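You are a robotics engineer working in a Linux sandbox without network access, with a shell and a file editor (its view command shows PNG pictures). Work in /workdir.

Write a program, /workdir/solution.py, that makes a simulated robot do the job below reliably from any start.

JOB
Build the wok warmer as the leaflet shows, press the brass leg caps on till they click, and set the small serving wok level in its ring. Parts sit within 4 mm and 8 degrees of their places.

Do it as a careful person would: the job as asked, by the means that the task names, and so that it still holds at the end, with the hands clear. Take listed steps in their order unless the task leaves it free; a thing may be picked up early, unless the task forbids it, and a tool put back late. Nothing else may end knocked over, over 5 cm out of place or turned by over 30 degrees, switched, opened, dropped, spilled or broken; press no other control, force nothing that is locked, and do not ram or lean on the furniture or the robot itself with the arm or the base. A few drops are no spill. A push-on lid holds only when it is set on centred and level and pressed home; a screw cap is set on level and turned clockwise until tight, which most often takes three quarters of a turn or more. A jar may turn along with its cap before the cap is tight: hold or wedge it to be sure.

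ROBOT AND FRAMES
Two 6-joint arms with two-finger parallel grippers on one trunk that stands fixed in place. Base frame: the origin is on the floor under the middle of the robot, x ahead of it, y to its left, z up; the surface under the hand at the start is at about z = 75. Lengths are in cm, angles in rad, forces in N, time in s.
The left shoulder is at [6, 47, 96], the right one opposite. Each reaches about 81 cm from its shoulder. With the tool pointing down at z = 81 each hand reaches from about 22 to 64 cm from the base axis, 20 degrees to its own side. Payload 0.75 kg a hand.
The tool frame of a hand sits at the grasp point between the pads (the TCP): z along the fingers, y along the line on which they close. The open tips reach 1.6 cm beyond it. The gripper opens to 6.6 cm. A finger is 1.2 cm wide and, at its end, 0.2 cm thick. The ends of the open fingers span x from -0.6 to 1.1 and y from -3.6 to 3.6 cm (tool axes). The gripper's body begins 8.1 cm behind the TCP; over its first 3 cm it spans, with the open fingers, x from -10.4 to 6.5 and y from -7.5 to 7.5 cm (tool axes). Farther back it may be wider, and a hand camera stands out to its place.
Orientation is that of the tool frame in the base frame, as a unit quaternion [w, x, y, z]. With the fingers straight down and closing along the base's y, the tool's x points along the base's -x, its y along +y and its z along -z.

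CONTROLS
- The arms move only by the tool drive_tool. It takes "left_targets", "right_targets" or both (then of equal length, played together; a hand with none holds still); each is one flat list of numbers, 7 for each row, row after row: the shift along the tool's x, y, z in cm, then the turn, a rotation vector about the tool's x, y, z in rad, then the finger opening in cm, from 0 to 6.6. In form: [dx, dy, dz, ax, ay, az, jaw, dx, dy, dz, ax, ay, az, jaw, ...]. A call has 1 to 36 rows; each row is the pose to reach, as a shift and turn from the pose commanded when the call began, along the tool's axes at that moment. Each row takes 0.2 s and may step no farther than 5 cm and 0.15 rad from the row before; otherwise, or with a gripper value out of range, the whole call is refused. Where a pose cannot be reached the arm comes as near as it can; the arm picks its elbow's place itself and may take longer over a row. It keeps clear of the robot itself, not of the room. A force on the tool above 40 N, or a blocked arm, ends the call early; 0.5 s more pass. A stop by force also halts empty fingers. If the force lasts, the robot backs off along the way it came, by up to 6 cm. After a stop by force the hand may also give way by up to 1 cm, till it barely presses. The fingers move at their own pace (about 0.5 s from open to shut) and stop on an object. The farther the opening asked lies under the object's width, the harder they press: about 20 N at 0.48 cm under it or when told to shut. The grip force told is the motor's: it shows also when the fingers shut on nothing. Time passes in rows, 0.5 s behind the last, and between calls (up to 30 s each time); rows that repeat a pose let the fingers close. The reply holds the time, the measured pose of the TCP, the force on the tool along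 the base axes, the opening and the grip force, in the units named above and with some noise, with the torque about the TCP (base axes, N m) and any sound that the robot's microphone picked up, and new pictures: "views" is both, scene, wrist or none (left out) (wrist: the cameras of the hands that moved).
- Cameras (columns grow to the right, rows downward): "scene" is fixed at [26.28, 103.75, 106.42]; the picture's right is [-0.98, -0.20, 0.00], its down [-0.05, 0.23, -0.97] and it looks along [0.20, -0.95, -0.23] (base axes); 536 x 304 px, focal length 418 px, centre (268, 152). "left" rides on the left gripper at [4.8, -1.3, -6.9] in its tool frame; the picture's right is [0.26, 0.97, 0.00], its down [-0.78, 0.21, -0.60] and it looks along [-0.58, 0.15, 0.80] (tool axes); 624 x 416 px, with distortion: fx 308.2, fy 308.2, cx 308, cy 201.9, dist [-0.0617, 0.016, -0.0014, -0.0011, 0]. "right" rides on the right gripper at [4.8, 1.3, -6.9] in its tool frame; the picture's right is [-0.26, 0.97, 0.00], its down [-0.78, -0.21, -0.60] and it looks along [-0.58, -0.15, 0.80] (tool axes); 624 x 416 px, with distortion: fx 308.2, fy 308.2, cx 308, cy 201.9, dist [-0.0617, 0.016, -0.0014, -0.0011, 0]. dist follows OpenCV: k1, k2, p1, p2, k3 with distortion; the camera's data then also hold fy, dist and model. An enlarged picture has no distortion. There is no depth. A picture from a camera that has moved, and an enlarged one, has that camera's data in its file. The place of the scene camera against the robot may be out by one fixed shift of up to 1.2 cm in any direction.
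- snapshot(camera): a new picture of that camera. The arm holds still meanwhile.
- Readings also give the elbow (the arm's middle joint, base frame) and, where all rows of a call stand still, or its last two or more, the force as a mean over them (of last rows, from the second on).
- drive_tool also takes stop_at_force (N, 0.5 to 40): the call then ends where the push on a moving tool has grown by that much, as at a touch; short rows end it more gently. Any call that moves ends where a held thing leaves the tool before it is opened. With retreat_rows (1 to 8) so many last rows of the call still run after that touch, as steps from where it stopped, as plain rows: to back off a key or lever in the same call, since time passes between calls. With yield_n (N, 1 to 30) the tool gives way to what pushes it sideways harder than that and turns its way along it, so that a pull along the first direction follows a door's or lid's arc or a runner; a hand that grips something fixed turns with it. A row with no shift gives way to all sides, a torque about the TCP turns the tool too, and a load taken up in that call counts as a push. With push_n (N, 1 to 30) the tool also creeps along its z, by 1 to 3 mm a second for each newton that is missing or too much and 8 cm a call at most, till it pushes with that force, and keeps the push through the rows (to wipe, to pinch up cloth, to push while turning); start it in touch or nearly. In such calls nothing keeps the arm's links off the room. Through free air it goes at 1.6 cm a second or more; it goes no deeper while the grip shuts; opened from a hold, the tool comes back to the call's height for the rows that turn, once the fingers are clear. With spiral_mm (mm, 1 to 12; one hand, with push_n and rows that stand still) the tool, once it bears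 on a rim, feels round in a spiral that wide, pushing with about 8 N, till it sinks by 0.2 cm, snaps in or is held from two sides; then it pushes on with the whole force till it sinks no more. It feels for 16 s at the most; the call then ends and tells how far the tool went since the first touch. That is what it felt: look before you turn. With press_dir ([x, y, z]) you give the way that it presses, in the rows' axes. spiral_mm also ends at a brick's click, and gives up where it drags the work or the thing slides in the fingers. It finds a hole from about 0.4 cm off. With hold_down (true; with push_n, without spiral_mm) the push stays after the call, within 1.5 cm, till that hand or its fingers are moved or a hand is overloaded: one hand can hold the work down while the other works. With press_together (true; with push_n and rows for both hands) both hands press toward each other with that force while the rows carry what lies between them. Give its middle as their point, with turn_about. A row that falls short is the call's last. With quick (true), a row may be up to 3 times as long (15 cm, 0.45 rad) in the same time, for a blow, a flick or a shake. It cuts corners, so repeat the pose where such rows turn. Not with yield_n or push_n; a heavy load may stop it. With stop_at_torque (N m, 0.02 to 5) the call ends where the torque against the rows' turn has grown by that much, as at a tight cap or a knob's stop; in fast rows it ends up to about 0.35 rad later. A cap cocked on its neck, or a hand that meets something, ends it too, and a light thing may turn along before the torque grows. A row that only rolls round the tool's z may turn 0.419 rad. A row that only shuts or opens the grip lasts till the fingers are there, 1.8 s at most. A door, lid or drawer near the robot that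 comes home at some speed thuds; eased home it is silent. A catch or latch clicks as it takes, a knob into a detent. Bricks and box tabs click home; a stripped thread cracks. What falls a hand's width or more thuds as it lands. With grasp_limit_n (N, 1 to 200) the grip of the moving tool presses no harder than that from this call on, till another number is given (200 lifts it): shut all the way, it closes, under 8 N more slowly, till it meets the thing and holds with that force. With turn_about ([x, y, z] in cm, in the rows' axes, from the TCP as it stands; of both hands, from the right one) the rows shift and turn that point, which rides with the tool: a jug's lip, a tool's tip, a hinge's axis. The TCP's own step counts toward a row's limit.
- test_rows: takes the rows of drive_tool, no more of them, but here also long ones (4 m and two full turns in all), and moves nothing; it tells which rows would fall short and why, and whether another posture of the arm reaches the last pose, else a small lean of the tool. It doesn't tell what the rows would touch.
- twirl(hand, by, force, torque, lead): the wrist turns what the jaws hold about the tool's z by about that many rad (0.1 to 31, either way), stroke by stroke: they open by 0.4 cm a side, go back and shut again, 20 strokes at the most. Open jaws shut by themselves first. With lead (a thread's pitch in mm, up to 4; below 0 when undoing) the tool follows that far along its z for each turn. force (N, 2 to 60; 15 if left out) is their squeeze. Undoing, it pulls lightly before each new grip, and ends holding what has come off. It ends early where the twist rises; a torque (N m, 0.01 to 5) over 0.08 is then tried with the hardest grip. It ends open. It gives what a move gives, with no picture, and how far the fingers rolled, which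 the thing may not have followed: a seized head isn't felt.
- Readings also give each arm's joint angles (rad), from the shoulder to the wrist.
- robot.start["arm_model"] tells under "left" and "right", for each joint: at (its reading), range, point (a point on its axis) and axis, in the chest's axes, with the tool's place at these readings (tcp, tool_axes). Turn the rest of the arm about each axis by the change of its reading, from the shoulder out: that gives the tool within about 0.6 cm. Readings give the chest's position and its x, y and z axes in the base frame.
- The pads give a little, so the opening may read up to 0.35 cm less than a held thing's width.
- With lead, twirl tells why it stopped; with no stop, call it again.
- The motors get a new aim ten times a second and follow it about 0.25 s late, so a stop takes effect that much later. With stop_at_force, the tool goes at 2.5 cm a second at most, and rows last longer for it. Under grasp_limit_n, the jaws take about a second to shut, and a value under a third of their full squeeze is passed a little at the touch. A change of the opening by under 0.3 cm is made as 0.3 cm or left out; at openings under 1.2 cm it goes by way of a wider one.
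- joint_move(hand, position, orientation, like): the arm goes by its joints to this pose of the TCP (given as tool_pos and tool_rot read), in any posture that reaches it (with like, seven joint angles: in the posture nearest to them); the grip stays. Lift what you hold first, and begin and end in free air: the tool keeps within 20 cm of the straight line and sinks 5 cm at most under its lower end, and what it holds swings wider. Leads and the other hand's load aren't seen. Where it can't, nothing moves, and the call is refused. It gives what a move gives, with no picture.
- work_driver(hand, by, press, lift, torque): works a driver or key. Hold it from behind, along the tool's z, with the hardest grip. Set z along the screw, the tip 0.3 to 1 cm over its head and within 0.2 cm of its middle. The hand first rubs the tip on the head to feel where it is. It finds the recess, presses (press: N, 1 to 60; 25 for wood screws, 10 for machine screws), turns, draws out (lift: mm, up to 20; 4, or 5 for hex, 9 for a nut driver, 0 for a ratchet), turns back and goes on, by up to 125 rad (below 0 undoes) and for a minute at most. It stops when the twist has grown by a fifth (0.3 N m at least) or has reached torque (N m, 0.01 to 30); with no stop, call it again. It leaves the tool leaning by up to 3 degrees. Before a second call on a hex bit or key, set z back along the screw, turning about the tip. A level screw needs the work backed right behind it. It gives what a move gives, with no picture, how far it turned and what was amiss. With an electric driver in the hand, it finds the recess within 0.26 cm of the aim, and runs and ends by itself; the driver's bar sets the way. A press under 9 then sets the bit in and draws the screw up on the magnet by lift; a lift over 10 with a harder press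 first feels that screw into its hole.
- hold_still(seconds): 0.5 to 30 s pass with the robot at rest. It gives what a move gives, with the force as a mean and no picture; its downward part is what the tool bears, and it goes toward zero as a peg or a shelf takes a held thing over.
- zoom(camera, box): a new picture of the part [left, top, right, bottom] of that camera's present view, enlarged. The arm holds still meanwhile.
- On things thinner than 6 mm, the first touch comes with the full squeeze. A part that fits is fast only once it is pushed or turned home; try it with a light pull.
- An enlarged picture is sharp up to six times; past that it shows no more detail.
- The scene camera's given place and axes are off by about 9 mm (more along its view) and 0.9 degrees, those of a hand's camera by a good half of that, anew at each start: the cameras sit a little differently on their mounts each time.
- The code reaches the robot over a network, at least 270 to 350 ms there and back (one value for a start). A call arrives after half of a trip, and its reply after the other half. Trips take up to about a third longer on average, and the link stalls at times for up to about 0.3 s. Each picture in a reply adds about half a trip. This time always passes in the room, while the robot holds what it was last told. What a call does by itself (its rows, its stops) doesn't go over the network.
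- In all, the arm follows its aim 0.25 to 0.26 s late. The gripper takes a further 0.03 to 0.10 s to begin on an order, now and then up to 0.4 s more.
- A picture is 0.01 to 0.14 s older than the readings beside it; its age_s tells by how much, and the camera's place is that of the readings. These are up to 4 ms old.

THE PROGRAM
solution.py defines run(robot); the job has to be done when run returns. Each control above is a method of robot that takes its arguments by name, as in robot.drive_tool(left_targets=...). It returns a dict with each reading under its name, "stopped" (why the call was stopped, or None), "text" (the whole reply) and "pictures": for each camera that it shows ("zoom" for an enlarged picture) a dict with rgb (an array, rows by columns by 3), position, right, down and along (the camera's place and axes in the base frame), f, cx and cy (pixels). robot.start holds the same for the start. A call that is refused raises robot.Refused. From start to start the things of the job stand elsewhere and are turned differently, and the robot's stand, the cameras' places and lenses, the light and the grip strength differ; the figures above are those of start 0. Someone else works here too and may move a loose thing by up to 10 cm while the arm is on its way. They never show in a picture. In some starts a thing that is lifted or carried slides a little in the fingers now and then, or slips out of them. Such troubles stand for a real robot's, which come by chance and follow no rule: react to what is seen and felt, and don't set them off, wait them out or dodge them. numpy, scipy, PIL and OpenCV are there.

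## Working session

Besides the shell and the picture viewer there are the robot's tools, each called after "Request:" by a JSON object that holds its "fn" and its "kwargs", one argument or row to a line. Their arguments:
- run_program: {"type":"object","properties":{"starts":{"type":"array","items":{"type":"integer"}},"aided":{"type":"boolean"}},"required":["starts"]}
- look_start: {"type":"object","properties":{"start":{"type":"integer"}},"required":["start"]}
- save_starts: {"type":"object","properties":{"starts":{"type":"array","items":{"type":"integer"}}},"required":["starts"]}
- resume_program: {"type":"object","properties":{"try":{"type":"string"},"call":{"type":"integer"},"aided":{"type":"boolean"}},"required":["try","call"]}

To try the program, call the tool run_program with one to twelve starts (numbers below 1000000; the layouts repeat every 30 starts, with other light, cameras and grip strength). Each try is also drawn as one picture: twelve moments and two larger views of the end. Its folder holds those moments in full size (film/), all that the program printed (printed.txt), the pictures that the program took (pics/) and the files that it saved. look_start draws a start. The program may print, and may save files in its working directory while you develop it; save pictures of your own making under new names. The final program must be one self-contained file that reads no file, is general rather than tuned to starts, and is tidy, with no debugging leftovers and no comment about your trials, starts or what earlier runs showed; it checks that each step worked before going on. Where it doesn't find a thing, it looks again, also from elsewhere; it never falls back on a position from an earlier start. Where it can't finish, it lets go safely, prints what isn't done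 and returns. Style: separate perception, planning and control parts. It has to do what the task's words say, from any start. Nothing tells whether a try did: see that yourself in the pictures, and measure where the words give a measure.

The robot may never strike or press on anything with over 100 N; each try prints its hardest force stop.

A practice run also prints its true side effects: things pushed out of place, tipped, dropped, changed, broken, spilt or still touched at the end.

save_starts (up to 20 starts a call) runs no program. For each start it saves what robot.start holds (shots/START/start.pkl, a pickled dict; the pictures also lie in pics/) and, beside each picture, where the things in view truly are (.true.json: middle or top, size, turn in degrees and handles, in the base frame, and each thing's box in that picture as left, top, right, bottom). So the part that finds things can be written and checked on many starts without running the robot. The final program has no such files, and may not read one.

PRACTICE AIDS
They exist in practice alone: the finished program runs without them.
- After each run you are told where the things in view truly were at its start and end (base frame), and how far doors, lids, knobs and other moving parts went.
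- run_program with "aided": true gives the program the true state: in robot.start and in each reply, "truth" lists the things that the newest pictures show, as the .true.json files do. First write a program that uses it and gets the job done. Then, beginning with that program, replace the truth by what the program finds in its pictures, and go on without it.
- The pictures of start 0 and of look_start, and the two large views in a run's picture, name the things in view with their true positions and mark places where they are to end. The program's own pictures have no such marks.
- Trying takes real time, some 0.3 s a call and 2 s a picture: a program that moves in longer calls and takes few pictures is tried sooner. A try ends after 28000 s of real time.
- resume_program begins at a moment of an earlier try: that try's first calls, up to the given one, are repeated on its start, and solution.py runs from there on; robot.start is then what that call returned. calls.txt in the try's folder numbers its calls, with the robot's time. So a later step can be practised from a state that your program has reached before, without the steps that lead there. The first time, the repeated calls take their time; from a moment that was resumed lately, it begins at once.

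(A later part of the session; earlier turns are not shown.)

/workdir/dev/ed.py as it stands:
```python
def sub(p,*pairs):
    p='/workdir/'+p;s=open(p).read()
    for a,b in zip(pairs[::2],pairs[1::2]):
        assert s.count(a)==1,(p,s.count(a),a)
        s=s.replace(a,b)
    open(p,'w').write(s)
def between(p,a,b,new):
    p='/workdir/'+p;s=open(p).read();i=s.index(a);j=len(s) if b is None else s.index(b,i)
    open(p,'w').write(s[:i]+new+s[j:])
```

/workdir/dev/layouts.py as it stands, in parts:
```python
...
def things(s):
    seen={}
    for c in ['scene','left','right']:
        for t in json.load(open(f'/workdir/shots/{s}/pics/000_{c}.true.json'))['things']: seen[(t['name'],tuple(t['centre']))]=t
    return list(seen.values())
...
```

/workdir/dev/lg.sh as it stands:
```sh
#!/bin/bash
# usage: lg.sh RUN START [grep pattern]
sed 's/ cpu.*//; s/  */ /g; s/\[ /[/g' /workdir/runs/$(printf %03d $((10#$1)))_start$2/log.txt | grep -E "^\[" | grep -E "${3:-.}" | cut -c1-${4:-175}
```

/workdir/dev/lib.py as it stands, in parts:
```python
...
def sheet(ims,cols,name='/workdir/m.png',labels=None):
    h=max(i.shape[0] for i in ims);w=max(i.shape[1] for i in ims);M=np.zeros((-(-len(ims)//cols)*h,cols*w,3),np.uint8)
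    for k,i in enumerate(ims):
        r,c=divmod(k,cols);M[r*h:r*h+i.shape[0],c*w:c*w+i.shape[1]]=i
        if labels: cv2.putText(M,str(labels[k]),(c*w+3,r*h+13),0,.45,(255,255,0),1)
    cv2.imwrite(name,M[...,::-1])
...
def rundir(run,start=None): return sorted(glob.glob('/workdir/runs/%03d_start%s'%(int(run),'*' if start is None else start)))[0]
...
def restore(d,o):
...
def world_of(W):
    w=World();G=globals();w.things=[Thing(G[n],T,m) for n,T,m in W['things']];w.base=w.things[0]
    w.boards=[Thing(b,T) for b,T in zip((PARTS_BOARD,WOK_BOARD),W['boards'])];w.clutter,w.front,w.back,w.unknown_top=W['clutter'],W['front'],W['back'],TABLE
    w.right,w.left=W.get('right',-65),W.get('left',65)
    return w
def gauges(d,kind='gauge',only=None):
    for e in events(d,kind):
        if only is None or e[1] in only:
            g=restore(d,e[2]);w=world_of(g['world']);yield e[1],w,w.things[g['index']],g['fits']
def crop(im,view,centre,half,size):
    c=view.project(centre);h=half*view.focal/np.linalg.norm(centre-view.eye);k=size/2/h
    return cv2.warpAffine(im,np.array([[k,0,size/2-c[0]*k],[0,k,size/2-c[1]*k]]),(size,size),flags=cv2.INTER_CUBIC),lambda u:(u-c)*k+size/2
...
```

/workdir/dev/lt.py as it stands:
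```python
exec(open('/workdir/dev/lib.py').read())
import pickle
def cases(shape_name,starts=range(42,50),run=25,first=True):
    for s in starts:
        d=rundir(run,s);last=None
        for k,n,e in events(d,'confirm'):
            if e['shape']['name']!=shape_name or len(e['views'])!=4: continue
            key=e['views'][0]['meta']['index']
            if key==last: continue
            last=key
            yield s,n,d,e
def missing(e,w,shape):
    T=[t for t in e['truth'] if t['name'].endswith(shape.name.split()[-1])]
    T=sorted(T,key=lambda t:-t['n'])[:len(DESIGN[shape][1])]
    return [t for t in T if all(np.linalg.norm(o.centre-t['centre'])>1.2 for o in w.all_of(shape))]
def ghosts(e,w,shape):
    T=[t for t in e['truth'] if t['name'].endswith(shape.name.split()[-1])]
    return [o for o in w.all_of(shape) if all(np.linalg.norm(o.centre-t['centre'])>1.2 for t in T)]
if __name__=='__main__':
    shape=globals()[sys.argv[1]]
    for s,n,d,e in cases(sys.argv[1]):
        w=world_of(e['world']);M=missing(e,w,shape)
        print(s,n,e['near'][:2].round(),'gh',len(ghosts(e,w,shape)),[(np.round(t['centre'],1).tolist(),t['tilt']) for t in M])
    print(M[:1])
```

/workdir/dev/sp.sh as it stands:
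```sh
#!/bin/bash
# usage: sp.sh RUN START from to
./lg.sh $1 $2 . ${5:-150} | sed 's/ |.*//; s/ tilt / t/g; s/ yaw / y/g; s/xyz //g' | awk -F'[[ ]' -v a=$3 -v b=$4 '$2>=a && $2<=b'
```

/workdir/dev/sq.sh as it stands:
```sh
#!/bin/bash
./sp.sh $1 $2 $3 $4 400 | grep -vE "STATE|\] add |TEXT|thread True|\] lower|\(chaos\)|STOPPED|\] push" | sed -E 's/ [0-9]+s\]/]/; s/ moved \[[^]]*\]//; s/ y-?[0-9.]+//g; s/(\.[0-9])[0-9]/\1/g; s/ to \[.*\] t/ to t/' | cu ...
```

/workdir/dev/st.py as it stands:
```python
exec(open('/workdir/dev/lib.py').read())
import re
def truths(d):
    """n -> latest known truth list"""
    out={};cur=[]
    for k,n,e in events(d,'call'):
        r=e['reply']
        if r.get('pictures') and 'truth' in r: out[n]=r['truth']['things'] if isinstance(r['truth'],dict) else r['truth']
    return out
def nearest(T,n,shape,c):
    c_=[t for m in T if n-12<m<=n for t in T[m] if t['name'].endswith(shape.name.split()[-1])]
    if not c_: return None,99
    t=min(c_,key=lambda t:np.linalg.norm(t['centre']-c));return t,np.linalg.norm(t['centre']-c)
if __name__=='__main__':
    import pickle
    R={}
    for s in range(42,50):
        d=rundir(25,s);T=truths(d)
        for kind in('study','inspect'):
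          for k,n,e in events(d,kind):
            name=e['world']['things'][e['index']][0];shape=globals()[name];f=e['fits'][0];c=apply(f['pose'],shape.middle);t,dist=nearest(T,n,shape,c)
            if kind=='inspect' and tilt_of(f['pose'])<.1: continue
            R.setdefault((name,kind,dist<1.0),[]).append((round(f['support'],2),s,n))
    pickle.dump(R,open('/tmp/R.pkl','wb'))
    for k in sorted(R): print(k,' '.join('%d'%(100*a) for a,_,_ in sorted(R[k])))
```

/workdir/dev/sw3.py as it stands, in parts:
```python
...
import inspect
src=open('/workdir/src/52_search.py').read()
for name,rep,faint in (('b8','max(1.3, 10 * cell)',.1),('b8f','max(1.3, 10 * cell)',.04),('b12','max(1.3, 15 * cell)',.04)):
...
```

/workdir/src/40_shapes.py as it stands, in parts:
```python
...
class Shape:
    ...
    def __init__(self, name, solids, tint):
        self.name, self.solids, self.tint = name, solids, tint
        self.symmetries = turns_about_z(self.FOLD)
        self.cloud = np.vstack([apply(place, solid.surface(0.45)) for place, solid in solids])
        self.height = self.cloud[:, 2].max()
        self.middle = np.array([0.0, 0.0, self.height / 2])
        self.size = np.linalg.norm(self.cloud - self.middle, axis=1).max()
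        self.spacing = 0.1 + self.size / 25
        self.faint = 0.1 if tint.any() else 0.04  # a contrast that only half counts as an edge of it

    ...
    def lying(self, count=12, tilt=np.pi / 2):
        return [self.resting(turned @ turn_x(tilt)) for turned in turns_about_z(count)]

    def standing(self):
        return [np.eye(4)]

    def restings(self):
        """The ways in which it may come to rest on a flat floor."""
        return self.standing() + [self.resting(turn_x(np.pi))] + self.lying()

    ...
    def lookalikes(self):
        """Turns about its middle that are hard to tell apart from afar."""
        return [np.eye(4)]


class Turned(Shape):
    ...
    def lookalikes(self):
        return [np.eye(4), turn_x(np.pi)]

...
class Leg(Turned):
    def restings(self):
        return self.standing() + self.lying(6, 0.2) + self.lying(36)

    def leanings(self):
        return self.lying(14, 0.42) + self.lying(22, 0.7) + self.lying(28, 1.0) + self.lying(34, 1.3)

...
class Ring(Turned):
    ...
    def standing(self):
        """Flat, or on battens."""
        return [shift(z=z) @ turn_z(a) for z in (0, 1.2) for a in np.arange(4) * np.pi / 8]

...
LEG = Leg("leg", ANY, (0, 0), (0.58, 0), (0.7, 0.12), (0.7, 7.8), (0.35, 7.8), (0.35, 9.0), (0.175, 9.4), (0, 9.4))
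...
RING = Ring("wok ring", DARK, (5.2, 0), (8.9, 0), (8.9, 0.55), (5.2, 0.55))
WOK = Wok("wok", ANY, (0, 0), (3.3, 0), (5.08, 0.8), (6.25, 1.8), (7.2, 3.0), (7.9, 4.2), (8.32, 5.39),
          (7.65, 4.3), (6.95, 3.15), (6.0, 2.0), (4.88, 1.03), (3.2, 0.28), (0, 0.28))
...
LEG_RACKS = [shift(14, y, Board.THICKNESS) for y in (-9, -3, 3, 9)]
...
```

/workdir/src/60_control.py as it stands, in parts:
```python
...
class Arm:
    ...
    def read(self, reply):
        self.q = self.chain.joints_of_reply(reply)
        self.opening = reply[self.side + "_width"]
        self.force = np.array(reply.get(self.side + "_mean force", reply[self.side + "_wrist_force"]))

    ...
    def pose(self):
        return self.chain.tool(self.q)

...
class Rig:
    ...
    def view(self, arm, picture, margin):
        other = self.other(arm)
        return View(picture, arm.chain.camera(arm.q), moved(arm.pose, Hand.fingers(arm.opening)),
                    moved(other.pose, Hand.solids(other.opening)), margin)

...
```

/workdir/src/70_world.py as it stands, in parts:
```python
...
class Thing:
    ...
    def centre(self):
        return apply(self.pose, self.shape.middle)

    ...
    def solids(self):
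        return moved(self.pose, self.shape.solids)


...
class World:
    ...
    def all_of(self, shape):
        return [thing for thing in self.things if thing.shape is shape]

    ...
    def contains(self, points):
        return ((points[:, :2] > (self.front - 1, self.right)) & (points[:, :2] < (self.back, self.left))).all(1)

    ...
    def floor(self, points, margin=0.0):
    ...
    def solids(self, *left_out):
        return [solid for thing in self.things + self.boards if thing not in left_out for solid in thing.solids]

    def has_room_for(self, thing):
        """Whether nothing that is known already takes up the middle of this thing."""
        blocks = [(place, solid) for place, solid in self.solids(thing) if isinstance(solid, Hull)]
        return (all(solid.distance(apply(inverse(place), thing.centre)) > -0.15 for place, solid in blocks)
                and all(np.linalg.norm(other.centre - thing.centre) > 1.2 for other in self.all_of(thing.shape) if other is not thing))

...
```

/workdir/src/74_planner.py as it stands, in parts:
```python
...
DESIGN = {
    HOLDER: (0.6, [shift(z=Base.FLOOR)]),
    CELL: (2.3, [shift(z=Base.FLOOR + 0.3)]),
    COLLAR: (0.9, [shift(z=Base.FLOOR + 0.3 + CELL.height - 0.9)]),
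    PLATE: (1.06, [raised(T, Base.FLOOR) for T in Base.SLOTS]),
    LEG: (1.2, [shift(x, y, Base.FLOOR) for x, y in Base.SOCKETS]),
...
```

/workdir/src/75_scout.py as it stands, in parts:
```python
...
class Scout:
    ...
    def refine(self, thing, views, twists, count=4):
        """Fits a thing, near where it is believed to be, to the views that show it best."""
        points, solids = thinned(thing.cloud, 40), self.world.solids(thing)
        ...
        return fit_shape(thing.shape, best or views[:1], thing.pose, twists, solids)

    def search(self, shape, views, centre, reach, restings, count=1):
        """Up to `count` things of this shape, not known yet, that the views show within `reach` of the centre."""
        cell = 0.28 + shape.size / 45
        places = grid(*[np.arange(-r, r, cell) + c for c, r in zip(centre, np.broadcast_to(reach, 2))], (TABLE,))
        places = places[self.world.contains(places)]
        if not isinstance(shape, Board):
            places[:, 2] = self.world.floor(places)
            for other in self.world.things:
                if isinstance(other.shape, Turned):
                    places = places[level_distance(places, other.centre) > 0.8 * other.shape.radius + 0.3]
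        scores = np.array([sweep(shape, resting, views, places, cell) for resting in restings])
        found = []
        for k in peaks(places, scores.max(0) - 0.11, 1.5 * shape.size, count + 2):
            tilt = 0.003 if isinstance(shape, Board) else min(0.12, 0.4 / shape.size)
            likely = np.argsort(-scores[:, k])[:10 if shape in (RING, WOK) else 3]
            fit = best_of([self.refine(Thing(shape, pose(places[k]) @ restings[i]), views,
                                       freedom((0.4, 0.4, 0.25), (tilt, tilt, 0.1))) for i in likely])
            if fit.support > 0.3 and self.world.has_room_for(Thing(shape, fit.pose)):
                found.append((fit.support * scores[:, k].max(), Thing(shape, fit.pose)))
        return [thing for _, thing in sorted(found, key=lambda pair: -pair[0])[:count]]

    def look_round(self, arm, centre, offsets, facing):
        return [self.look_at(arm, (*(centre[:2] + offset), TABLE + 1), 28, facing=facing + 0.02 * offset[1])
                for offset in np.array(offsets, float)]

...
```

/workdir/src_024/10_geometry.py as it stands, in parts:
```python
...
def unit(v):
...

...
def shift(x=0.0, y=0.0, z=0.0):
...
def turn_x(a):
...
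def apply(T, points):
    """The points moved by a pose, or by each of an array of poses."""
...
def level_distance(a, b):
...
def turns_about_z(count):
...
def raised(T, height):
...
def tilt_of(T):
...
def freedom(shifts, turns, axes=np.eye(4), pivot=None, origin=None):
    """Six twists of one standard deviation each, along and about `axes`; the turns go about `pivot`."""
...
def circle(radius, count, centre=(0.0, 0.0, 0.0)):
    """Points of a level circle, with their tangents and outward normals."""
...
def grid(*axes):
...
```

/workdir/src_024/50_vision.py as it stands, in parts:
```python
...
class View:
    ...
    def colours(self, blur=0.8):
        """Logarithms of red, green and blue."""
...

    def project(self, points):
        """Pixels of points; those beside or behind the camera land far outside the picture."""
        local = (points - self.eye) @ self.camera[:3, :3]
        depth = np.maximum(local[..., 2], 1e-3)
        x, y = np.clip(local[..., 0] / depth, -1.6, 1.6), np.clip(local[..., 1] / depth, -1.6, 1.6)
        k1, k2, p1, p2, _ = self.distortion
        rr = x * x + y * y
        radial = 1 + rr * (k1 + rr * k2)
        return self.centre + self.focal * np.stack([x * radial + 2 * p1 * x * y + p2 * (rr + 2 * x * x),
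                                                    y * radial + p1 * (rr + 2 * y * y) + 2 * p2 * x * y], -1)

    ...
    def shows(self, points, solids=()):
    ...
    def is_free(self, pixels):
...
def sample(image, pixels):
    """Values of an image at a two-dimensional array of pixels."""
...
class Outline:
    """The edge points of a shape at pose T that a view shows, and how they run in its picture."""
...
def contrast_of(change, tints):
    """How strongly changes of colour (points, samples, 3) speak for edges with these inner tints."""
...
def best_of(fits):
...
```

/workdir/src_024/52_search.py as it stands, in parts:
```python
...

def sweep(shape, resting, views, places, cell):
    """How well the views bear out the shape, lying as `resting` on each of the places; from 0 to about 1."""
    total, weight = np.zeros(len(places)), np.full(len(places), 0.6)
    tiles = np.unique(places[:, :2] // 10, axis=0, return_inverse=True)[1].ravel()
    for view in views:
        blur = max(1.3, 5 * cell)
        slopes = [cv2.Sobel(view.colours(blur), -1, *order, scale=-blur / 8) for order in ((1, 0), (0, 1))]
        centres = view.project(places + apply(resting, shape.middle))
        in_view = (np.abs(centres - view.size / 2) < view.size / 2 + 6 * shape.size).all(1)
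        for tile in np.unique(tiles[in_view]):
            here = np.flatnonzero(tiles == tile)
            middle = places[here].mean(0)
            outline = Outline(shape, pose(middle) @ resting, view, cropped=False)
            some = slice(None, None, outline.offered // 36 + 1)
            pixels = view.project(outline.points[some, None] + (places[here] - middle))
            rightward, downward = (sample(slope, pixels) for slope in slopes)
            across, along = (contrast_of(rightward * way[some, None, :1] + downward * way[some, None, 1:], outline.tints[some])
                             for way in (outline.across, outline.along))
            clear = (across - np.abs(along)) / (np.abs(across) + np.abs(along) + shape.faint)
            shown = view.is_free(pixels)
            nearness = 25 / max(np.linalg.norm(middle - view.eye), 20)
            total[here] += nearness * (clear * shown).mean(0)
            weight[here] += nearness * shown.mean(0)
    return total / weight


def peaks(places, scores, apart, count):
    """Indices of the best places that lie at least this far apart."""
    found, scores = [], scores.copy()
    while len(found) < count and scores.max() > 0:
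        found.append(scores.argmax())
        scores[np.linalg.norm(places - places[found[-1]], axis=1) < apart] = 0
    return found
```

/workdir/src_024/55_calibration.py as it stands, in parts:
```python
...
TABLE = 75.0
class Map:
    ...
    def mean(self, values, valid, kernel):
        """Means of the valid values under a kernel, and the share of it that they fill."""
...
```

```bash
cd /workdir/dev; ./sq.sh 25 47 835 870; echo; ./sq.sh 25 44 425 445; echo; ./sq.sh 25 42 822 845; echo; for s in 30 31 32 33 34 35 36 37 38 39 40 41; do ./lg.sh 24 $s "TROUBLE" 110 | sed "s/^/$s /"; done
```

```text
[836] clasp width 1.2 off [0.0 -0.0 -0.0 0.2 -0.0 -0.4]
[840] CHAOS drop at row 0 hand [59.0, -28.8, 94.9]
[842] FIND leg [60.1 -29.9 92.4] 4
[851] search leg 43 [59.7 -21. 77. ] t88 TRUE d[-0. 3.5 -3.6] t0 [48.8 -39.8 75.4] t92 TRUE d[-10.9 -9.3 -5.2] t0 [57.4 -40. 75.6] t93 TRUE d[-2.3 -9.
[853] study 0.4 [58.1 -16.6 76.5] t86.8 TRUE d[0.1 3.4 -3.8] t0
[853] TAKE leg right [58.1 -16.6 76.5] t86.8 pitch 39/50 cost 9.0 to t0.0
[857] inspect 0.3 [58.1 -16.6 76.5] t86.8 TRUE d[0.1 3.4 -3.8] t0
[857] TROUBLE the leg is not where it was
[857] FIND leg [59.7 -21.0 76.8] 4
[865] search leg 43 [63.3 -18.9 75.6] t96 TRUE d[3.6 5.6 -5. ] t0 [58.6 -30.5 76.8] t92 TRUE d[-1.1 -0. -3.8] t0
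[867] study 0.4 [63.0 -23.5 76.6] t95.2 TRUE d[3.5 5.7 -4.4] t0
[869] study 0.3 [58.9 -25.9 76.5] t85.3 TRUE d[-1.1 -0.1 -3.6] t0
[869] search leg 98 [51.2 -15.2 78.9] t59 TRUE d[-8.3 -2.7 -1.7] t0 [50.4 -29.1 77. ] t81 TRUE d[-9.3 1.4 -3.6] t0 [60.5 -19.5 77.6] t80 TRUE d[0.8 5.

[429] CHAOS drop at row 0 hand [64.4, -28.3, 94.9]
[431] FIND leg [65.5 -28.8 92.7] 4
[439] search leg 43 [51.7 -41.2 75.6] t92 TRUE d[-13.1 -4.9 -5. ] t0 [60.8 -41. 76.1] t89 TRUE d[-4. -4.7 -4.5] t0 [55.2 -27.2 77.2] t86 TRUE d[-9.5 -
[441] study 0.4 [46.9 -41.2 75.9] t91.7 TRUE d[-13.1 -4.9 -4.8] t0
[441] transfer none
[441] TAKE leg right [65.6 -23.8 75.9 ] t0.0 pitch 30/30 cost 1.6 to t0.0
[444] inspect 0.8 [65.6 -23.8 75.9] t0.0 TRUE d[1. 0.4 0. ] t0

[825] CHAOS drop at row 1 hand [58.0, -26.3, 94.7]
[827] FIND leg [58.9 -28.1 92.2] 4
[837] search leg 43 [48.3 -38.8 76.1] t90 TRUE d[-10.4 -8.3 -4.5] t0 [49.4 -21.2 77. ] t85 TRUE d[-9.5 3.3 -3.6] t0 [59.1 -39.3 75.6] t93 TRUE d[0.4 -
[839] study 0.4 [52.8 -38.6 76. ] t90.1 TRUE d[-10.5 -8.3 -4.6] t0
[839] transfer detour
[839] TAKE leg right [52.8 -38.6 76. ] t90.1 pitch 30/0 cost 35.8 to t90.0
[842] inspect 0.6 [52.9 -38.9 76.2] t92.0 TRUE d[-10.5 -8.7 -4.5] t0

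30 [126 323s] TROUBLE a finger has met something | persist:2390 mount:2461 take:2200 clasp:2159
30 [136 340s] TROUBLE a finger has met something | persist:2390 mount:2461 take:2200 clasp:2159
30 [146 356s] TROUBLE a finger has met something | persist:2390 mount:2461 take:2200 clasp:2159
31 [85 231s] TROUBLE the base is not where it was | persist:2390 bring_base_near:2425 draw:2180
31 [340 700s] TROUBLE the wind plate has not stayed in its place | persist:2390 mount:2464 check:2331
31 [380 772s] TROUBLE the wind plate has not stayed in its place | persist:2390 mount:2464 check:2331
31 [800 1512s] TROUBLE a finger has met something | persist:2390 mount:2461 take:2200 clasp:2159
34 [148 374s] TROUBLE a finger has met something | persist:2390 mount:2461 take:2200 clasp:2159
34 [159 390s] TROUBLE the right arm did not arrive (stopped in row 1 (right hand): the held thing left the tool; 
34 [183 435s] TROUBLE the right arm did not arrive (stopped in row 6 (right hand): the held thing left the tool; 
34 [522 1032s] TROUBLE a finger has met something | persist:2390 mount:2461 take:2200 clasp:2159
34 [903 1729s] TROUBLE the left arm did not arrive (stopped in row 4 (left hand): the held thing left the tool; t
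34 [918 1760s] TROUBLE the wok is not where it was | persist:2390 mount:2461 take:2198 inspect:2005
34 [938 1798s] TROUBLE a finger has met something | persist:2390 mount:2461 take:2200 clasp:2159
34 [946 1810s] TROUBLE a finger has met something | persist:2390 mount:2461 take:2200 clasp:2159
35 [85 244s] TROUBLE the base is not where it was | persist:2390 bring_base_near:2425 draw:2180
35 [496 1065s] TROUBLE a finger has met something | persist:2390 mount:2461 take:2200 clasp:2159
35 [652 1351s] TROUBLE the leg cap is not where it was | persist:2390 mount:2464 check:2329
35 [864 1757s] TROUBLE no hand can bring a leg cap to its place | persist:2390 mount:2460 next_move:2451
35 [864 1757s] TROUBLE no hand can bring a leg cap to its place | persist:2390 mount:2460 next_move:2451
35 [864 1757s] TROUBLE no hand can bring a leg cap to its place | persist:2390 mount:2460 next_move:2451
35 [864 1757s] TROUBLE no hand can bring a leg cap to its place | persist:2390 mount:2460 next_move:2451
35 [864 1757s] TROUBLE no hand can bring a leg cap to its place | persist:2390 mount:2460 next_move:2451
36 [778 1469s] TROUBLE a finger has met something | persist:2390 mount:2461 take:2200 clasp:2159
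37 [331 712s] TROUBLE the wind plate has not stayed in its place | persist:2390 mount:2464 check:2331
37 [797 1546s] TROUBLE a finger has met something | persist:2390 mount:2461 take:2200 clasp:2159
38 [107 276s] TROUBLE the base is not where it was | persist:2390 bring_base_near:2425 draw:2180
38 [483 1016s] TROUBLE a finger has met something | persist:2390 mount:2461 take:2200 clasp:2159
39 [925 1756s] TROUBLE the left arm can't reach so far | deliver:2321 let_go:2170 leave:2143 slide:1165
39 [926 1762s] TROUBLE the left arm finds no way | mount:2461 take:2196 face:2148 enter:2139
39 [926 1762s] TROUBLE the left arm finds no way | mount:2461 take:2196 face:2148 enter:2139
39 [926 1762s] TROUBLE the left arm finds no way | mount:2461 take:2196 face:2148 enter:2139
39 [926 1762s] TROUBLE the left arm finds no way | mount:2461 take:2196 face:2148 enter:2139
40 [136 325s] TROUBLE a finger has met something | persist:2390 bring_base_near:2425 draw:2181 clasp:2159
41 [381 834s] TROUBLE the wind plate has not stayed in its place | persist:2390 mount:2464 check:2331
41 [605 1235s] TROUBLE the leg has slipped | persist:2390 mount:2462 deliver:2310 feel:2211
41 [618 1266s] TROUBLE no hand can bring a leg to its place | persist:2390 mount:2460 next_move:2451
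41 [618 1266s] TROUBLE no hand can bring a leg to its place | persist:2390 mount:2460 next_move:2451
41 [618 1266s] TROUBLE no hand can bring a leg to its place | persist:2390 mount:2460 next_move:2451
41 [618 1266s] TROUBLE no hand can bring a leg to its place | persist:2390 mount:2460 next_move:2451
```

```bash
cd /workdir/dev; cat > _t.py <<'E'
exec(open('/workdir/dev/st.py').read().split("if __name__")[0])
ims=[];L=[]
for s in range(42,50):
    d=rundir(25,s);T=truths(d)
    for n,w,t,F in gauges(d,'study'):
        if t.shape is not LEG: continue
        f=F[0];c=apply(f['pose'],LEG.middle);tr,dist=nearest(T,n,LEG,c)
        v=f['views'][0]
        im,g=crop((255*(v.rgb/255.)**.75).astype(np.uint8),v,c,6,150)
        for u in g(v.project(apply(f['pose'],[(0,0,0),(0,0,9.4)]))): cv2.circle(im,tuple(u.astype(int)),2,(255,0,0),-1)
        ims.append((dist<1.5,f['support'],im,'%d/%d %.2f %s'%(s,n,f['support'],'REAL' if dist<1.5 else '')))
ims.sort(key=lambda x:(-x[0],-x[1]));print(len(ims))
ims=ims[:50]
sheet([i[2] for i in ims],10,labels=[i[3] for i in ims])
E
python _t.py
```

```text
Traceback (most recent call last):
  File "/workdir/dev/_t.py", line 12, in <module>
    ims.sort(key=lambda x:(-x[0],-x[1]));print(len(ims))
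    ~~~~~~~~^^^^^^^^^^^^^^^^^^^^^^^^^^^^
  File "/workdir/dev/_t.py", line 12, in <lambda>
    ims.sort(key=lambda x:(-x[0],-x[1]));print(len(ims))
                           ^^^^^
TypeError: The numpy boolean negative, the `-` operator, is not supported, use the `~` operator or the logical_not function instead.
```

```bash
cd /workdir/dev; sed -i 's/(-x\[0\],-x\[1\])/(-int(x[0]),-x[1])/' _t.py; python _t.py
```

```text
66
```

View /workdir/m.png

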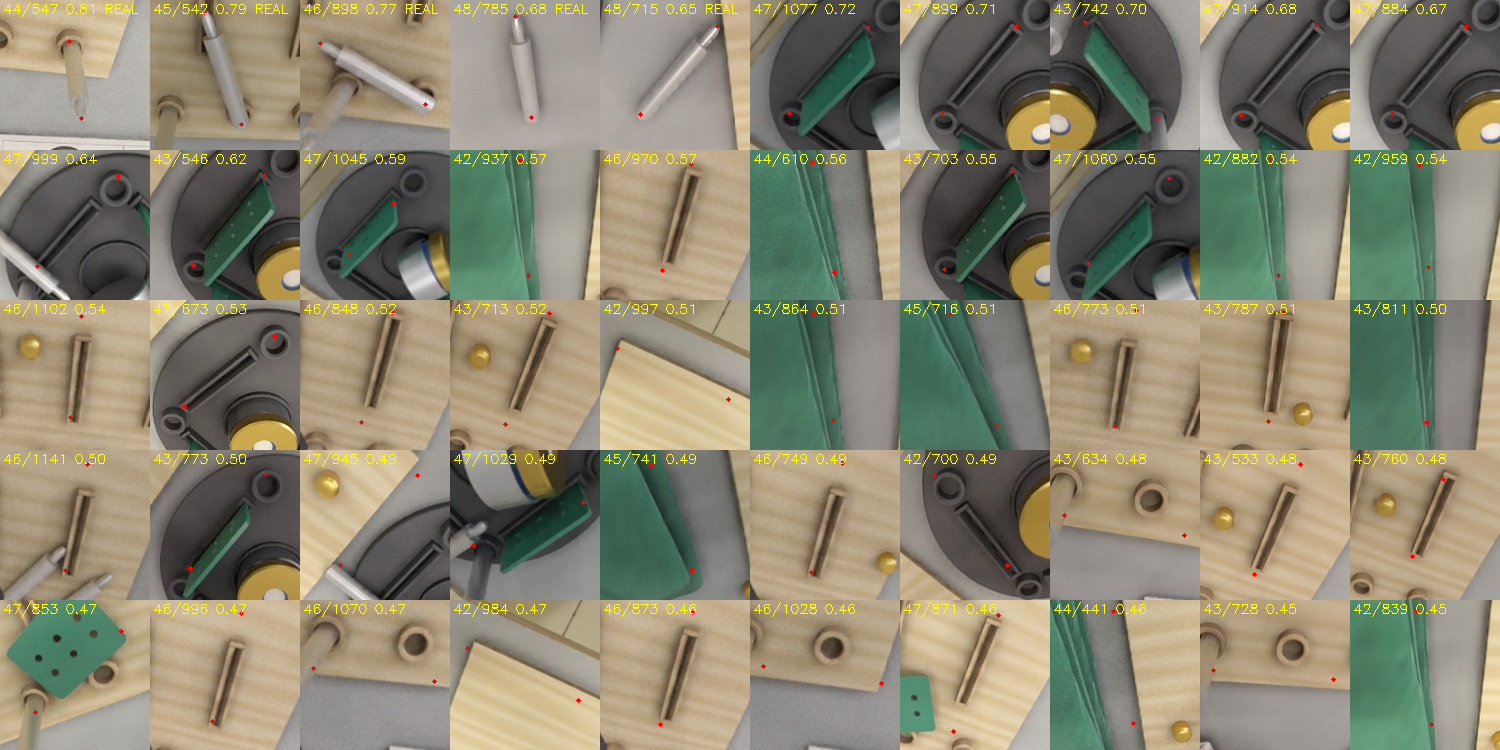

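```bash
cd /workdir/dev; cat > _t.py <<'E'
exec(open('/workdir/dev/st.py').read().split("if __name__")[0])
def pallor(view,T):
    axis=T[:3,2];c=apply(T,LEG.middle);side=unit(np.cross(axis,view.eye-c))
    z=np.linspace(.4,7.4,15)
    def level(zs,xs):
        P=T[:3,3]+grid(zs,xs)@np.array([axis,side]);return sample(view.colours(),view.project(P)[None])[0].min(1)
    inner=np.median(level(z,(-.3,0,.3)).reshape(-1,3).max(1))
    return inner,[np.median(level(*a)) for a in ((z,(-1.1,-1.4)),(z,(1.1,1.4)),((-.8,-1.2,-1.6),(-.3,0,.3)),((10.,10.4,10.8),(-.3,0,.3)))]
R=[]
for run,S in((25,range(42,50)),):
  for s in S:
    d=rundir(run,s);T=truths(d)
    for kind in('study','inspect'):
      for n,w,t,F in gauges(d,kind):
        f=F[0]
        if t.shape is not LEG or tilt_of(f['pose'])<.5: continue
        c=apply(f['pose'],LEG.middle);tr,dist=nearest(T,n,LEG,c)
        i,o=pallor(f['views'][0],f['pose'])
        R.append((int(dist<1.5),round(i-max(o[:2]),2),round(i-max(o),2),round(i-np.mean(o),2),round(f['support'],2),s,n))
R.sort(reverse=True)
for r in R[:36]: print(*r)
E
python _t.py
```

```text
1 0.88 0.61 0.96 0.86 46 901
1 0.75 0.47 0.65 0.77 46 898
1 0.45 0.45 0.53 0.83 48 719
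1 0.39 0.2 0.44 0.79 45 542
1 0.36 0.27 0.37 0.65 48 715
1 0.21 0.08 0.17 0.68 48 785
1 0.2 0.03 0.19 0.8 46 924
1 0.19 0.05 0.23 0.8 48 788
1 0.15 0.04 0.4 0.81 45 545
0 0.23 -0.03 0.16 0.51 46 1032
0 0.22 -0.41 0.13 0.4 43 550
0 0.2 0.07 0.17 0.47 46 1046
0 0.19 0.14 0.3 0.0 43 776
0 0.14 0.07 0.17 0.32 47 1033
0 0.12 0.12 0.19 0.51 42 862
0 0.12 0.12 0.16 0.57 47 1003
0 0.1 0.07 0.12 0.35 42 1000
0 0.1 -0.16 0.04 0.5 45 695
0 0.1 -0.32 0.1 0.4 43 731
0 0.09 0.03 0.08 0.38 42 987
0 0.08 0.06 0.09 0.57 44 623
0 0.08 -0.09 0.07 0.46 46 1028
0 0.06 -0.08 0.07 0.68 47 914
0 0.06 -0.1 0.09 0.51 42 997
0 0.06 -0.12 0.04 0.4 42 872
0 0.05 0.05 0.28 0.33 46 1096
0 0.05 0.05 0.16 0.71 47 899
0 0.05 0.05 0.12 0.67 47 884
0 0.05 -0.08 0.08 0.47 42 984
0 0.05 -0.64 -0.17 0.64 47 999
0 0.04 0.03 0.06 0.43 42 962
0 0.04 -0.03 0.14 0.41 47 867
0 0.04 -0.05 0.1 0.48 43 634
0 0.03 0.03 0.2 0.32 47 869
0 0.03 -0.58 -0.09 0.36 47 918
0 0.02 0.02 1.0 0.38 47 857
```

```bash
cd /workdir; rm -rf src_025; cp -r src src_025; cd dev; cat > _e.py <<'E'
from ed import *
between('52_search.py','def sweep(','def peaks(','''def edge_evidence(shape, T, view, shifts):
    """For the shape at T moved by each of the shifts: how clearly the view has edges along its outline, and the share of it in sight."""
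    outline = Outline(shape, T, view, cropped=False)
    some = slice(None, None, outline.offered // 36 + 1)
    pixels = view.project(outline.points[some, None] + shifts)
    rightward, downward = (sample(slope, pixels) for slope in view.slopes(5 * shape.cell))
    across, along = (contrast_of(rightward * way[some, None, :1] + downward * way[some, None, 1:], outline.tints[some])
                     for way in (outline.across, outline.along))
    clear, shown = (across - np.abs(along)) / (np.abs(across) + np.abs(along) + shape.faint), view.is_free(pixels)
    return (clear * shown).mean(0), shown.mean(0)


def pale_evidence(shape, T, view, shifts):
    """The like for a fallen leg: it shines paler than what lies on both sides of it, and no farther than it is long."""
    points = apply(T, grid((0,), (0,), np.r_[-1.6, 10.6, np.linspace(0.4, 7.4, 8)]))[:, None] + shifts
    aside = 1.25 * unit(np.cross(T[:3, 2], view.eye - points))
    left, middle, right = (sample(view.colours(1.6), view.project(points + k * aside)).min(-1) for k in (-1, 0, 1))
    shown = view.is_free(view.project(points))
    paler = np.clip((middle - np.maximum(left, right)) / 0.2, -0.3, 1) * shown
    return paler[2:].mean(0) - 0.3 * np.maximum(paler[:2], 0).sum(0), shown[2:].mean(0)


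def is_fallen_leg(shape, T):
    return shape is LEG and tilt_of(T) > 0.6


def sweep(shape, resting, views, places):
    """How well the views bear out the shape, lying as `resting` on each of the places; from 0 to about 1."""
    evidence = pale_evidence if is_fallen_leg(shape, resting) else edge_evidence
    total, weight = np.zeros(len(places)), np.full(len(places), 0.6)
    tiles = np.unique(places[:, :2] // 10, axis=0, return_inverse=True)[1].ravel()
    for view in views:
        centres = view.project(places + apply(resting, shape.middle))
        in_view = (np.abs(centres - view.size / 2) < view.size / 2 + 6 * shape.size).all(1)
        for tile in np.unique(tiles[in_view]):
            here = np.flatnonzero(tiles == tile)
            middle = places[here].mean(0)
            clear, shown = evidence(shape, pose(middle) @ resting, view, places[here] - middle)
            nearness = 25 / max(np.linalg.norm(middle - view.eye), 20)
            total[here] += nearness * clear
            weight[here] += nearness * shown
    return total / weight


''')
sub('50_vision.py','''    def project(self, points):''','''    def slopes(self, blur):
        """How the colours fall off rightward and downward."""
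        if ("slopes", blur) not in self.blurs:
            self.blurs["slopes", blur] = [cv2.Sobel(self.colours(blur), -1, *order, scale=-blur / 8) for order in ((1, 0), (0, 1))]
        return self.blurs["slopes", blur]

    def project(self, points):''')
sub('40_shapes.py','''        self.spacing = 0.1 + self.size / 25
''','''        self.spacing = 0.1 + self.size / 25  # of the points on its edges
        self.cell = 0.28 + self.size / 45  # of the grid on which it is looked for
''')
sub('75_scout.py','''        cell = 0.28 + shape.size / 45
        places = grid(*[np.arange(-r, r, cell) + c''','''        places = grid(*[np.arange(-r, r, shape.cell) + c''')
sub('75_scout.py','sweep(shape, resting, views, places, cell)','sweep(shape, resting, views, places)')
E
python _e.py; cat ed.py; cat > _t.py <<'E'
exec(open('/workdir/dev/lt.py').read().split("if __name__")[0])
import time
for s,n,d,e in cases('LEG',(42,45,46,47,48,43)):
    if (s,n) not in((42,670),(42,698),(42,837),(45,540),(46,896),(46,1139),(47,943),(47,997),(47,1043),(48,713),(48,781),(43,527),(43,628)): continue
    w=world_of(e['world']);M=missing(e,w,LEG)
    for g in ghosts(e,w,LEG): w.things.remove(g)
    V=restore(d,e['views']);c=e['near'][:2];t0=time.time()
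    places=grid(*[np.arange(-14,14,LEG.cell)+x for x in c],(TABLE,));places=places[w.contains(places)];places[:,2]=w.floor(places)
    R=LEG.lying(36)+[raised(T,1.2) for T in LEG.lying(36)]+LEG.lying(34,1.3)+LEG.lying(28,1.0)
    S=np.array([sweep(LEG,r,V,places) for r in R])
    out=[]
    for k in peaks(places,S.max(0)-.11,5,4):
        i=S[:,k].argmax();ctr=places[k]+apply(R[i],LEG.middle);dist=min([np.linalg.norm(ctr-t['centre']) for t in M]+[99])
        out.append('%.2f%s'%(S[i,k],'*(%.1f,%d)'%(dist,i//36) if dist<3 else ''))
    print(s,n,[t['tilt'] for t in M],*out,'%.0fs'%(time.time()-t0))
E
python _t.py
```

```text
def sub(p,*pairs):
    p='/workdir/'+p;s=open(p).read()
    for a,b in zip(pairs[::2],pairs[1::2]):
        assert s.count(a)==1,(p,s.count(a),a)
        s=s.replace(a,b)
    open(p,'w').write(s)
def between(p,a,b,new):
    p='/workdir/'+p;s=open(p).read();i=s.index(a);j=len(s) if b is None else s.index(b,i)
    open(p,'w').write(s[:i]+new+s[j:])Traceback (most recent call last):
  File "/workdir/dev/_e.py", line 2, in <module>
    between('52_search.py','def sweep(','def peaks(','''def edge_evidence(shape, T, view, shifts):
    ~~~~~~~^^^^^^^^^^^^^^^^^^^^^^^^^^^^^^^^^^^^^^^^^^^^^^^^^^^^^^^^^^^^^^^^^^^^^^^^^^^^^^^^^^^^^^^
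        """For the shape at T moved by each of the shifts: how clearly the view has edges along its outline, and the share of it in sight."""
        ^^^^^^^^^^^^^^^^^^^^^^^^^^^^^^^^^^^^^^^^^^^^^^^^^^^^^^^^^^^^^^^^^^^^^^^^^^^^^^^^^^^^^^^^^^^^^^^^^^^^^^^^^^^^^^^^^^^^^^^^^^^^^^^^^^^^^
    ...<41 lines>...
    
    
    ''')
    ^^^^
  File "/workdir/dev/ed.py", line 8, in between
    p='/workdir/'+p;s=open(p).read();i=s.index(a);j=len(s) if b is None else s.index(b,i)
                      ~~~~^^^
FileNotFoundError: [Errno 2] No such file or directory: '/workdir/52_search.py'
Traceback (most recent call last):
  File "/workdir/dev/_t.py", line 8, in <module>
    places=grid(*[np.arange(-14,14,LEG.cell)+x for x in c],(TABLE,));places=places[w.contains(places)];places[:,2]=w.floor(places)
                                   ^^^^^^^^
AttributeError: 'Leg' object has no attribute 'cell'
```

```bash
cd /workdir/dev; sed -i "s#p='/workdir/'+p;#p='/workdir/'+(p if '/' in p else 'src/'+p);#" ed.py; python _e.py && python _t.py
```

```text
42 670 [70] 0.46 0.44 0.35 0.33 13s
42 698 [71] 0.56 0.50 0.47 0.37 12s
42 837 [82, 0] 0.39 0.34 0.32 0.27 10s
45 540 [92] 0.83*(1.0,1) 0.50 0.29 0.26 9s
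46 896 [101, 15, 15, 0] 0.81*(2.1,3) 0.42 0.41 0.38 12s
46 1139 [92, 92, 90] 0.82*(0.4,1) 0.82*(0.9,1) 0.71*(1.7,1) 0.54 13s
47 943 [68, 0] 0.80*(1.3,2) 0.58 0.48 0.44 12s
47 997 [68, 0] 0.81*(1.2,2) 0.52 0.46 0.43 11s
47 1043 [68, 0] 0.67*(1.5,2) 0.41 0.39 0.38 14s
48 713 [90] 0.76*(0.5,0) 0.57 0.45 0.43 13s
48 781 [90] 0.37 0.36 0.35 0.32 13s
43 527 [13] 0.71 0.48 0.35 0.34 10s
43 628 [13, 0] 0.46 0.40 0.30 0.30 10s
```

```bash
cd /workdir/dev; cat > _u.py <<'E'
exec(open('/workdir/dev/lt.py').read().split("if __name__")[0])
ims=[]
for s,n,d,e in cases('LEG',(42,48,43)):
    if (s,n) not in((42,670),(48,781),(43,527)): continue
    w=world_of(e['world']);M=missing(e,w,LEG)
    for v in restore(d,e['views']):
        im=(255*(v.rgb/255.)**.75).astype(np.uint8)
        cv2.circle(im,tuple(v.project(np.array(M[0]['centre'])).astype(int)),30,(255,0,0),1);ims.append(cv2.resize(im,None,fx=.6,fy=.6,interpolation=cv2.INTER_AREA))
sheet(ims,4)
E
python _u.py
```

```text
(no output)
```

View /workdir/m.png

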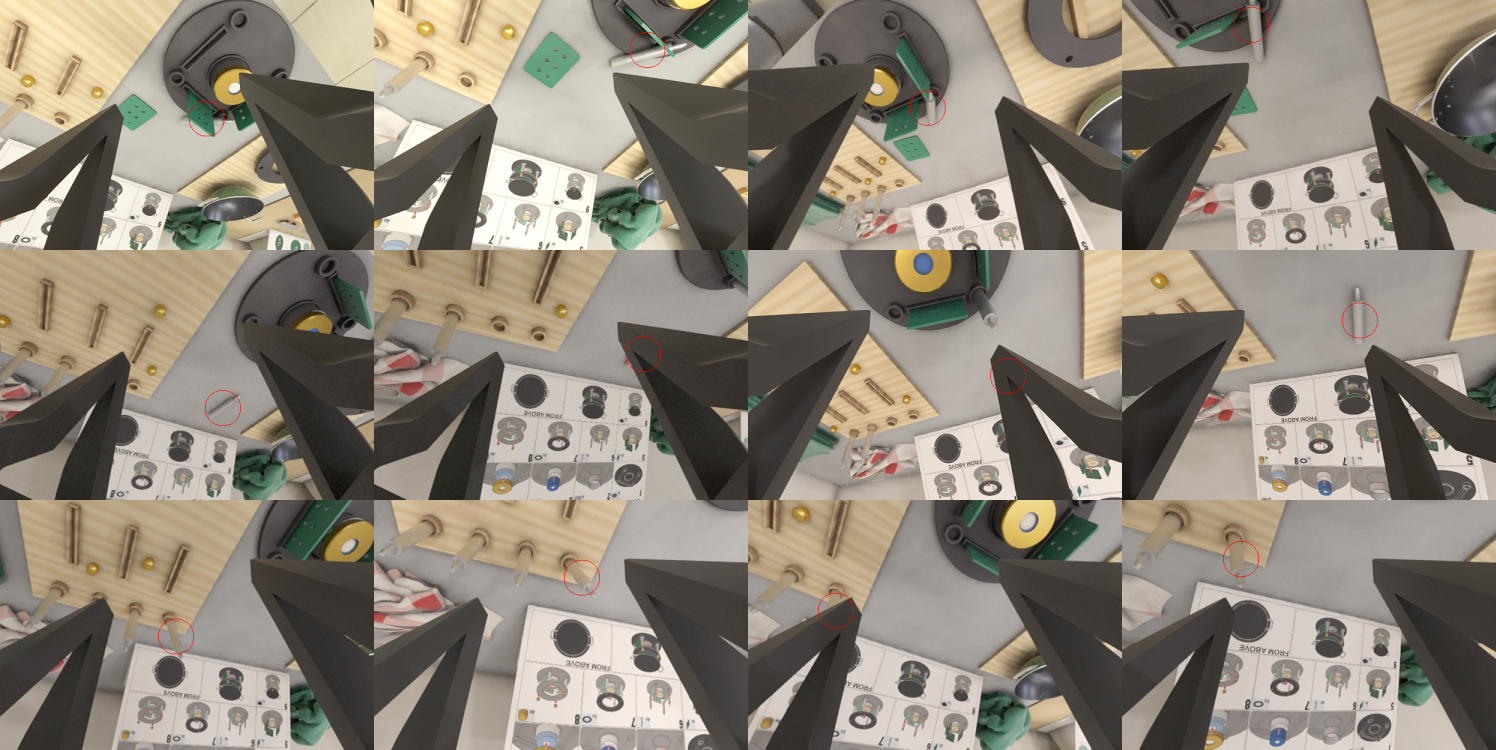

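```bash
cd /workdir/dev; cat > _t.py <<'E'
exec(open('/workdir/dev/lt.py').read().split("if __name__")[0])
import time
class S(Scout):
    def __init__(s,w): s.world=w
R=[]
for s,n,d,e in cases('LEG',(42,43,44,45,47,48)):
    w=world_of(e['world']);M=missing(e,w,LEG)
    for g in ghosts(e,w,LEG): w.things.remove(g)
    V=restore(d,e['views']);c=e['near'][:2];sc=S(w)
    for T in [w.boards[0].pose@r for r in LEG_RACKS]+[w.base.pose@r for r in DESIGN[LEG][1]]:
        if level_distance(T[:3,3],c)>14 or any(level_distance(T[:3,3],o.centre)<2 for o in w.all_of(LEG)): continue
        G=[T]+[T@shift(z=.6)@t@turn_x(.22)@shift(z=-.55) for t in turns_about_z(8)]
        f=best_of([sc.refine(Thing(LEG,g),V,freedom(.12,.05)) for g in G])
        dist=min([np.linalg.norm(apply(f.pose,LEG.middle)-t['centre']) for t in M]+[99])
        R.append((dist<2,'%.2f/%.1f%s'%(f.support,f.seen,'(%.1f)'%dist if dist<2 else '')))
for k in(True,False): print(k,*sorted(r for a,r in R if a==k))
E
time python _t.py
```

```text
True 0.66/0.9(1.1) 0.67/0.9(0.5) 0.67/0.9(0.5) 0.67/0.9(0.5) 0.67/0.9(0.9) 0.68/0.9(0.6) 0.68/0.9(1.1) 0.68/0.9(1.3) 0.69/0.9(0.6) 0.69/0.9(0.9) 0.70/0.9(0.5) 0.70/0.9(0.7) 0.71/0.9(0.5) 0.72/0.9(0.6) 0.74/0.9(0.5) 0.74/0.9(0.7) 0.75/0.9(0.8) 0.77/0.9(0.8)
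False 0.16/0.9 0.20/0.9 0.21/0.9 0.22/0.9 0.22/0.9 0.22/0.9 0.22/0.9 0.23/0.9 0.23/0.9 0.23/0.9 0.23/0.9 0.23/0.9 0.23/0.9 0.24/0.9 0.24/0.9 0.25/0.9 0.25/0.9 0.25/0.9 0.25/0.9 0.26/0.9 0.26/0.9 0.27/0.9 0.27/0.9 0.27/0.9 0.27/0.9 0.27/0.9 0.27/0.9 0.27/0.9 0.28/0.9 0.28/0.9 0.28/0.9 0.28/0.9 0.29/0.9 0.29/0.9 0.29/0.9 0.29/0.9 0.30/0.9 0.30/0.9 0.31/0.9 0.31/0.9 0.31/0.9 0.32/0.9 0.33/0.9 0.34/0.9 0.34/0.9 0.36/0.9 0.36/0.9 0.37/0.9 0.39/0.9 0.41/0.9 0.47/0.9 0.50/0.9
real	1m8.932s
user	1m8.440s
sys	0m0.261s
```

```bash
cd /workdir/dev; cat > _e.py <<'E'
from ed import *
between('75_scout.py','    def search(self','    def look_round(','''    def suspects(self, shape, views, centre, reach, restings, count):
        """The spots at which the views most suggest such a thing: for each, how much, and its likeliest poses."""
        places = grid(*[np.arange(-r, r, shape.cell) + c for c, r in zip(centre, np.broadcast_to(reach, 2))], (TABLE,))
        places = places[self.world.contains(places)]
        if not isinstance(shape, Board):
            places[:, 2] = self.world.floor(places)
            for other in self.world.things:
                if isinstance(other.shape, Turned) and shape.size < 8:
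                    places = places[level_distance(places, other.centre) > 0.8 * other.shape.radius + 0.3]
        scores = np.array([sweep(shape, resting, views, places) for resting in restings])
        return [(scores[:, k].max(), [pose(places[k]) @ restings[i] for i in np.argsort(-scores[:, k])[:10 if shape in (RING, WOK) else 3]])
                for k in peaks(places, scores.max(0) - 0.11, shape.apart, count)]

    def search(self, shape, views, centre, reach, restings, count=1):
        """Up to `count` things of this shape, not known yet, that the views show within `reach` of the centre."""
        tilt = 0.003 if isinstance(shape, Board) else min(0.12, 0.4 / shape.size)
        twists, found = freedom((0.4, 0.4, 0.25), (tilt, tilt, 0.1)), []
        for score, poses in self.suspects(shape, views, centre, reach, restings, count + 2):
            fit = best_of([self.refine(Thing(shape, T), views, twists) for T in poses])
            if fit.support > 0.3 and self.world.has_room_for(Thing(shape, fit.pose)):
                found.append((fit.support * score, Thing(shape, fit.pose)))
        return [thing for _, thing in sorted(found, key=lambda pair: -pair[0])[:count]]

''')
sub('40_shapes.py','''        self.faint = 0.1 if''','''        self.apart = 1.5 * self.size
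        self.faint = 0.1 if''')
sub('40_shapes.py','''        return self.standing() + self.lying(6, 0.2) + self.lying(36)

    def leanings(self):
        return self.lying(14, 0.42) + self.lying(22, 0.7) + self.lying(28, 1.0) + self.lying(34, 1.3)''','''        return self.standing() + [raised(T, height) for height in (0, 1.2) for T in self.lying(36)] + self.lying(34, 1.3)

    def leanings(self):
        return self.lying(14, 0.42) + self.lying(22, 0.7) + [raised(T, height) for height in (-0.8, 0.4) for T in self.lying(28, 1.05)]''')
E
python _e.py; cat > _t.py <<'E'
exec(open('/workdir/dev/lt.py').read().split("if __name__")[0])
import time
class S(Scout):
    def __init__(s,w): s.world=w
def pale(sc,T,V):
    pts=apply(T,grid((0,),(0,),np.linspace(.4,7.4,8)));o=[]
    for v in V:
        if v.shows(pts,sc.world.solids()).mean()>.6: c,sh=pale_evidence(LEG,T,v,np.zeros((1,3)));o.append(c[0]/max(sh[0],.1))
    return np.mean(o) if o else 0
for s,n,d,e in cases('LEG',(42,45,46,47,48,43)):
    if (s,n) not in((42,670),(42,698),(42,837),(45,540),(46,896),(46,1139),(47,943),(47,997),(47,1043),(48,713),(48,781),(43,527)): continue
    w=world_of(e['world']);M=missing(e,w,LEG)
    for g in ghosts(e,w,LEG): w.things.remove(g)
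    V=restore(d,e['views']);c=e['near'][:2];t0=time.time();sc=S(w);out=[]
    for score,poses in sc.suspects(LEG,V,c,14,LEG.restings(),7):
        poses=[T@pose(LEG.middle)@f@pose(-LEG.middle) for T in poses[:2] for f in LEG.lookalikes()]
        f=best_of([sc.refine(Thing(LEG,T),V,freedom((.5,.5,.4),.08,pivot=apply(T,LEG.middle),origin=T[:3,3])) for T in poses])
        ctr=apply(f.pose,LEG.middle);dist=min([np.linalg.norm(ctr-t['centre']) for t in M]+[99])
        out.append('%.0f/%.0f/%.0f%s'%(100*score,100*f.support,100*pale(sc,f.pose,V),'*(%.1f,t%.0f)'%(dist,np.degrees(tilt_of(f.pose))) if dist<3.5 else ''))
    print(s,n,[t['tilt'] for t in M],*out,'%.0fs'%(time.time()-t0))
E
python _t.py
```

```text
42 670 [70] 44/34/63 37/21/44 31/47/32*(0.7,t73) 31/28/0 31/50/0 28/16/-16 15/22/1 12s
42 698 [71] 50/34/16 47/30/20 40/39/0 34/20/6 33/35/-20 26/31/-28 25/21/8 12s
42 837 [82, 0] 36/24/23 31/33/16 27/19/2 27/20/-12 26/35/-26 24/21/-13 17/33/5 11s
45 540 [92] 83/59/99*(1.1,t88) 28/33/-12 26/30/-30 18/24/-27 18/26/18 15/24/-2 14/20/-23 10s
46 896 [101, 15, 15, 0] 79/47/99*(1.4,t81) 38/44/-30 31/38/-13 29/30/25 22/41/15 17/28/0 16/32/15 13s
46 1139 [92, 92, 90] 82/69/100*(0.2,t90) 72/57/74*(0.4,t89) 34/31/-11 29/30/13 28/38/-0 27/33/17 21/26/-7 13s
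47 943 [68, 0] 80/66/78*(1.2,t69) 43/27/-1 31/32/0 31/40/-19 27/32/-4 25/33/-22 24/20/-4 12s
47 997 [68, 0] 81/44/53*(1.3,t108) 44/35/-30 40/35/38 33/22/17 28/32/14 27/39/-6 27/31/-16 11s
47 1043 [68, 0] 67/48/82*(1.3,t68) 37/53/0 26/36/16 24/32/-36 24/42/-15 20/27/-17 19/27/8 11s
48 713 [90] 76/53/94*(0.5,t89) 57/35/-30 45/46/33 39/41/48 27/38/-6 23/22/-16 22/33/12 10s
48 781 [90] 37/34/4 35/39/0 35/42/33 32/36/-15 29/42/29*(0.9,t90) 15/24/-11 14/28/-24 11s
43 527 [13] 35/31/0 31/20/5 30/29/56 22/31/9 22/21/38 19/35/13 19/23/0 11s
```

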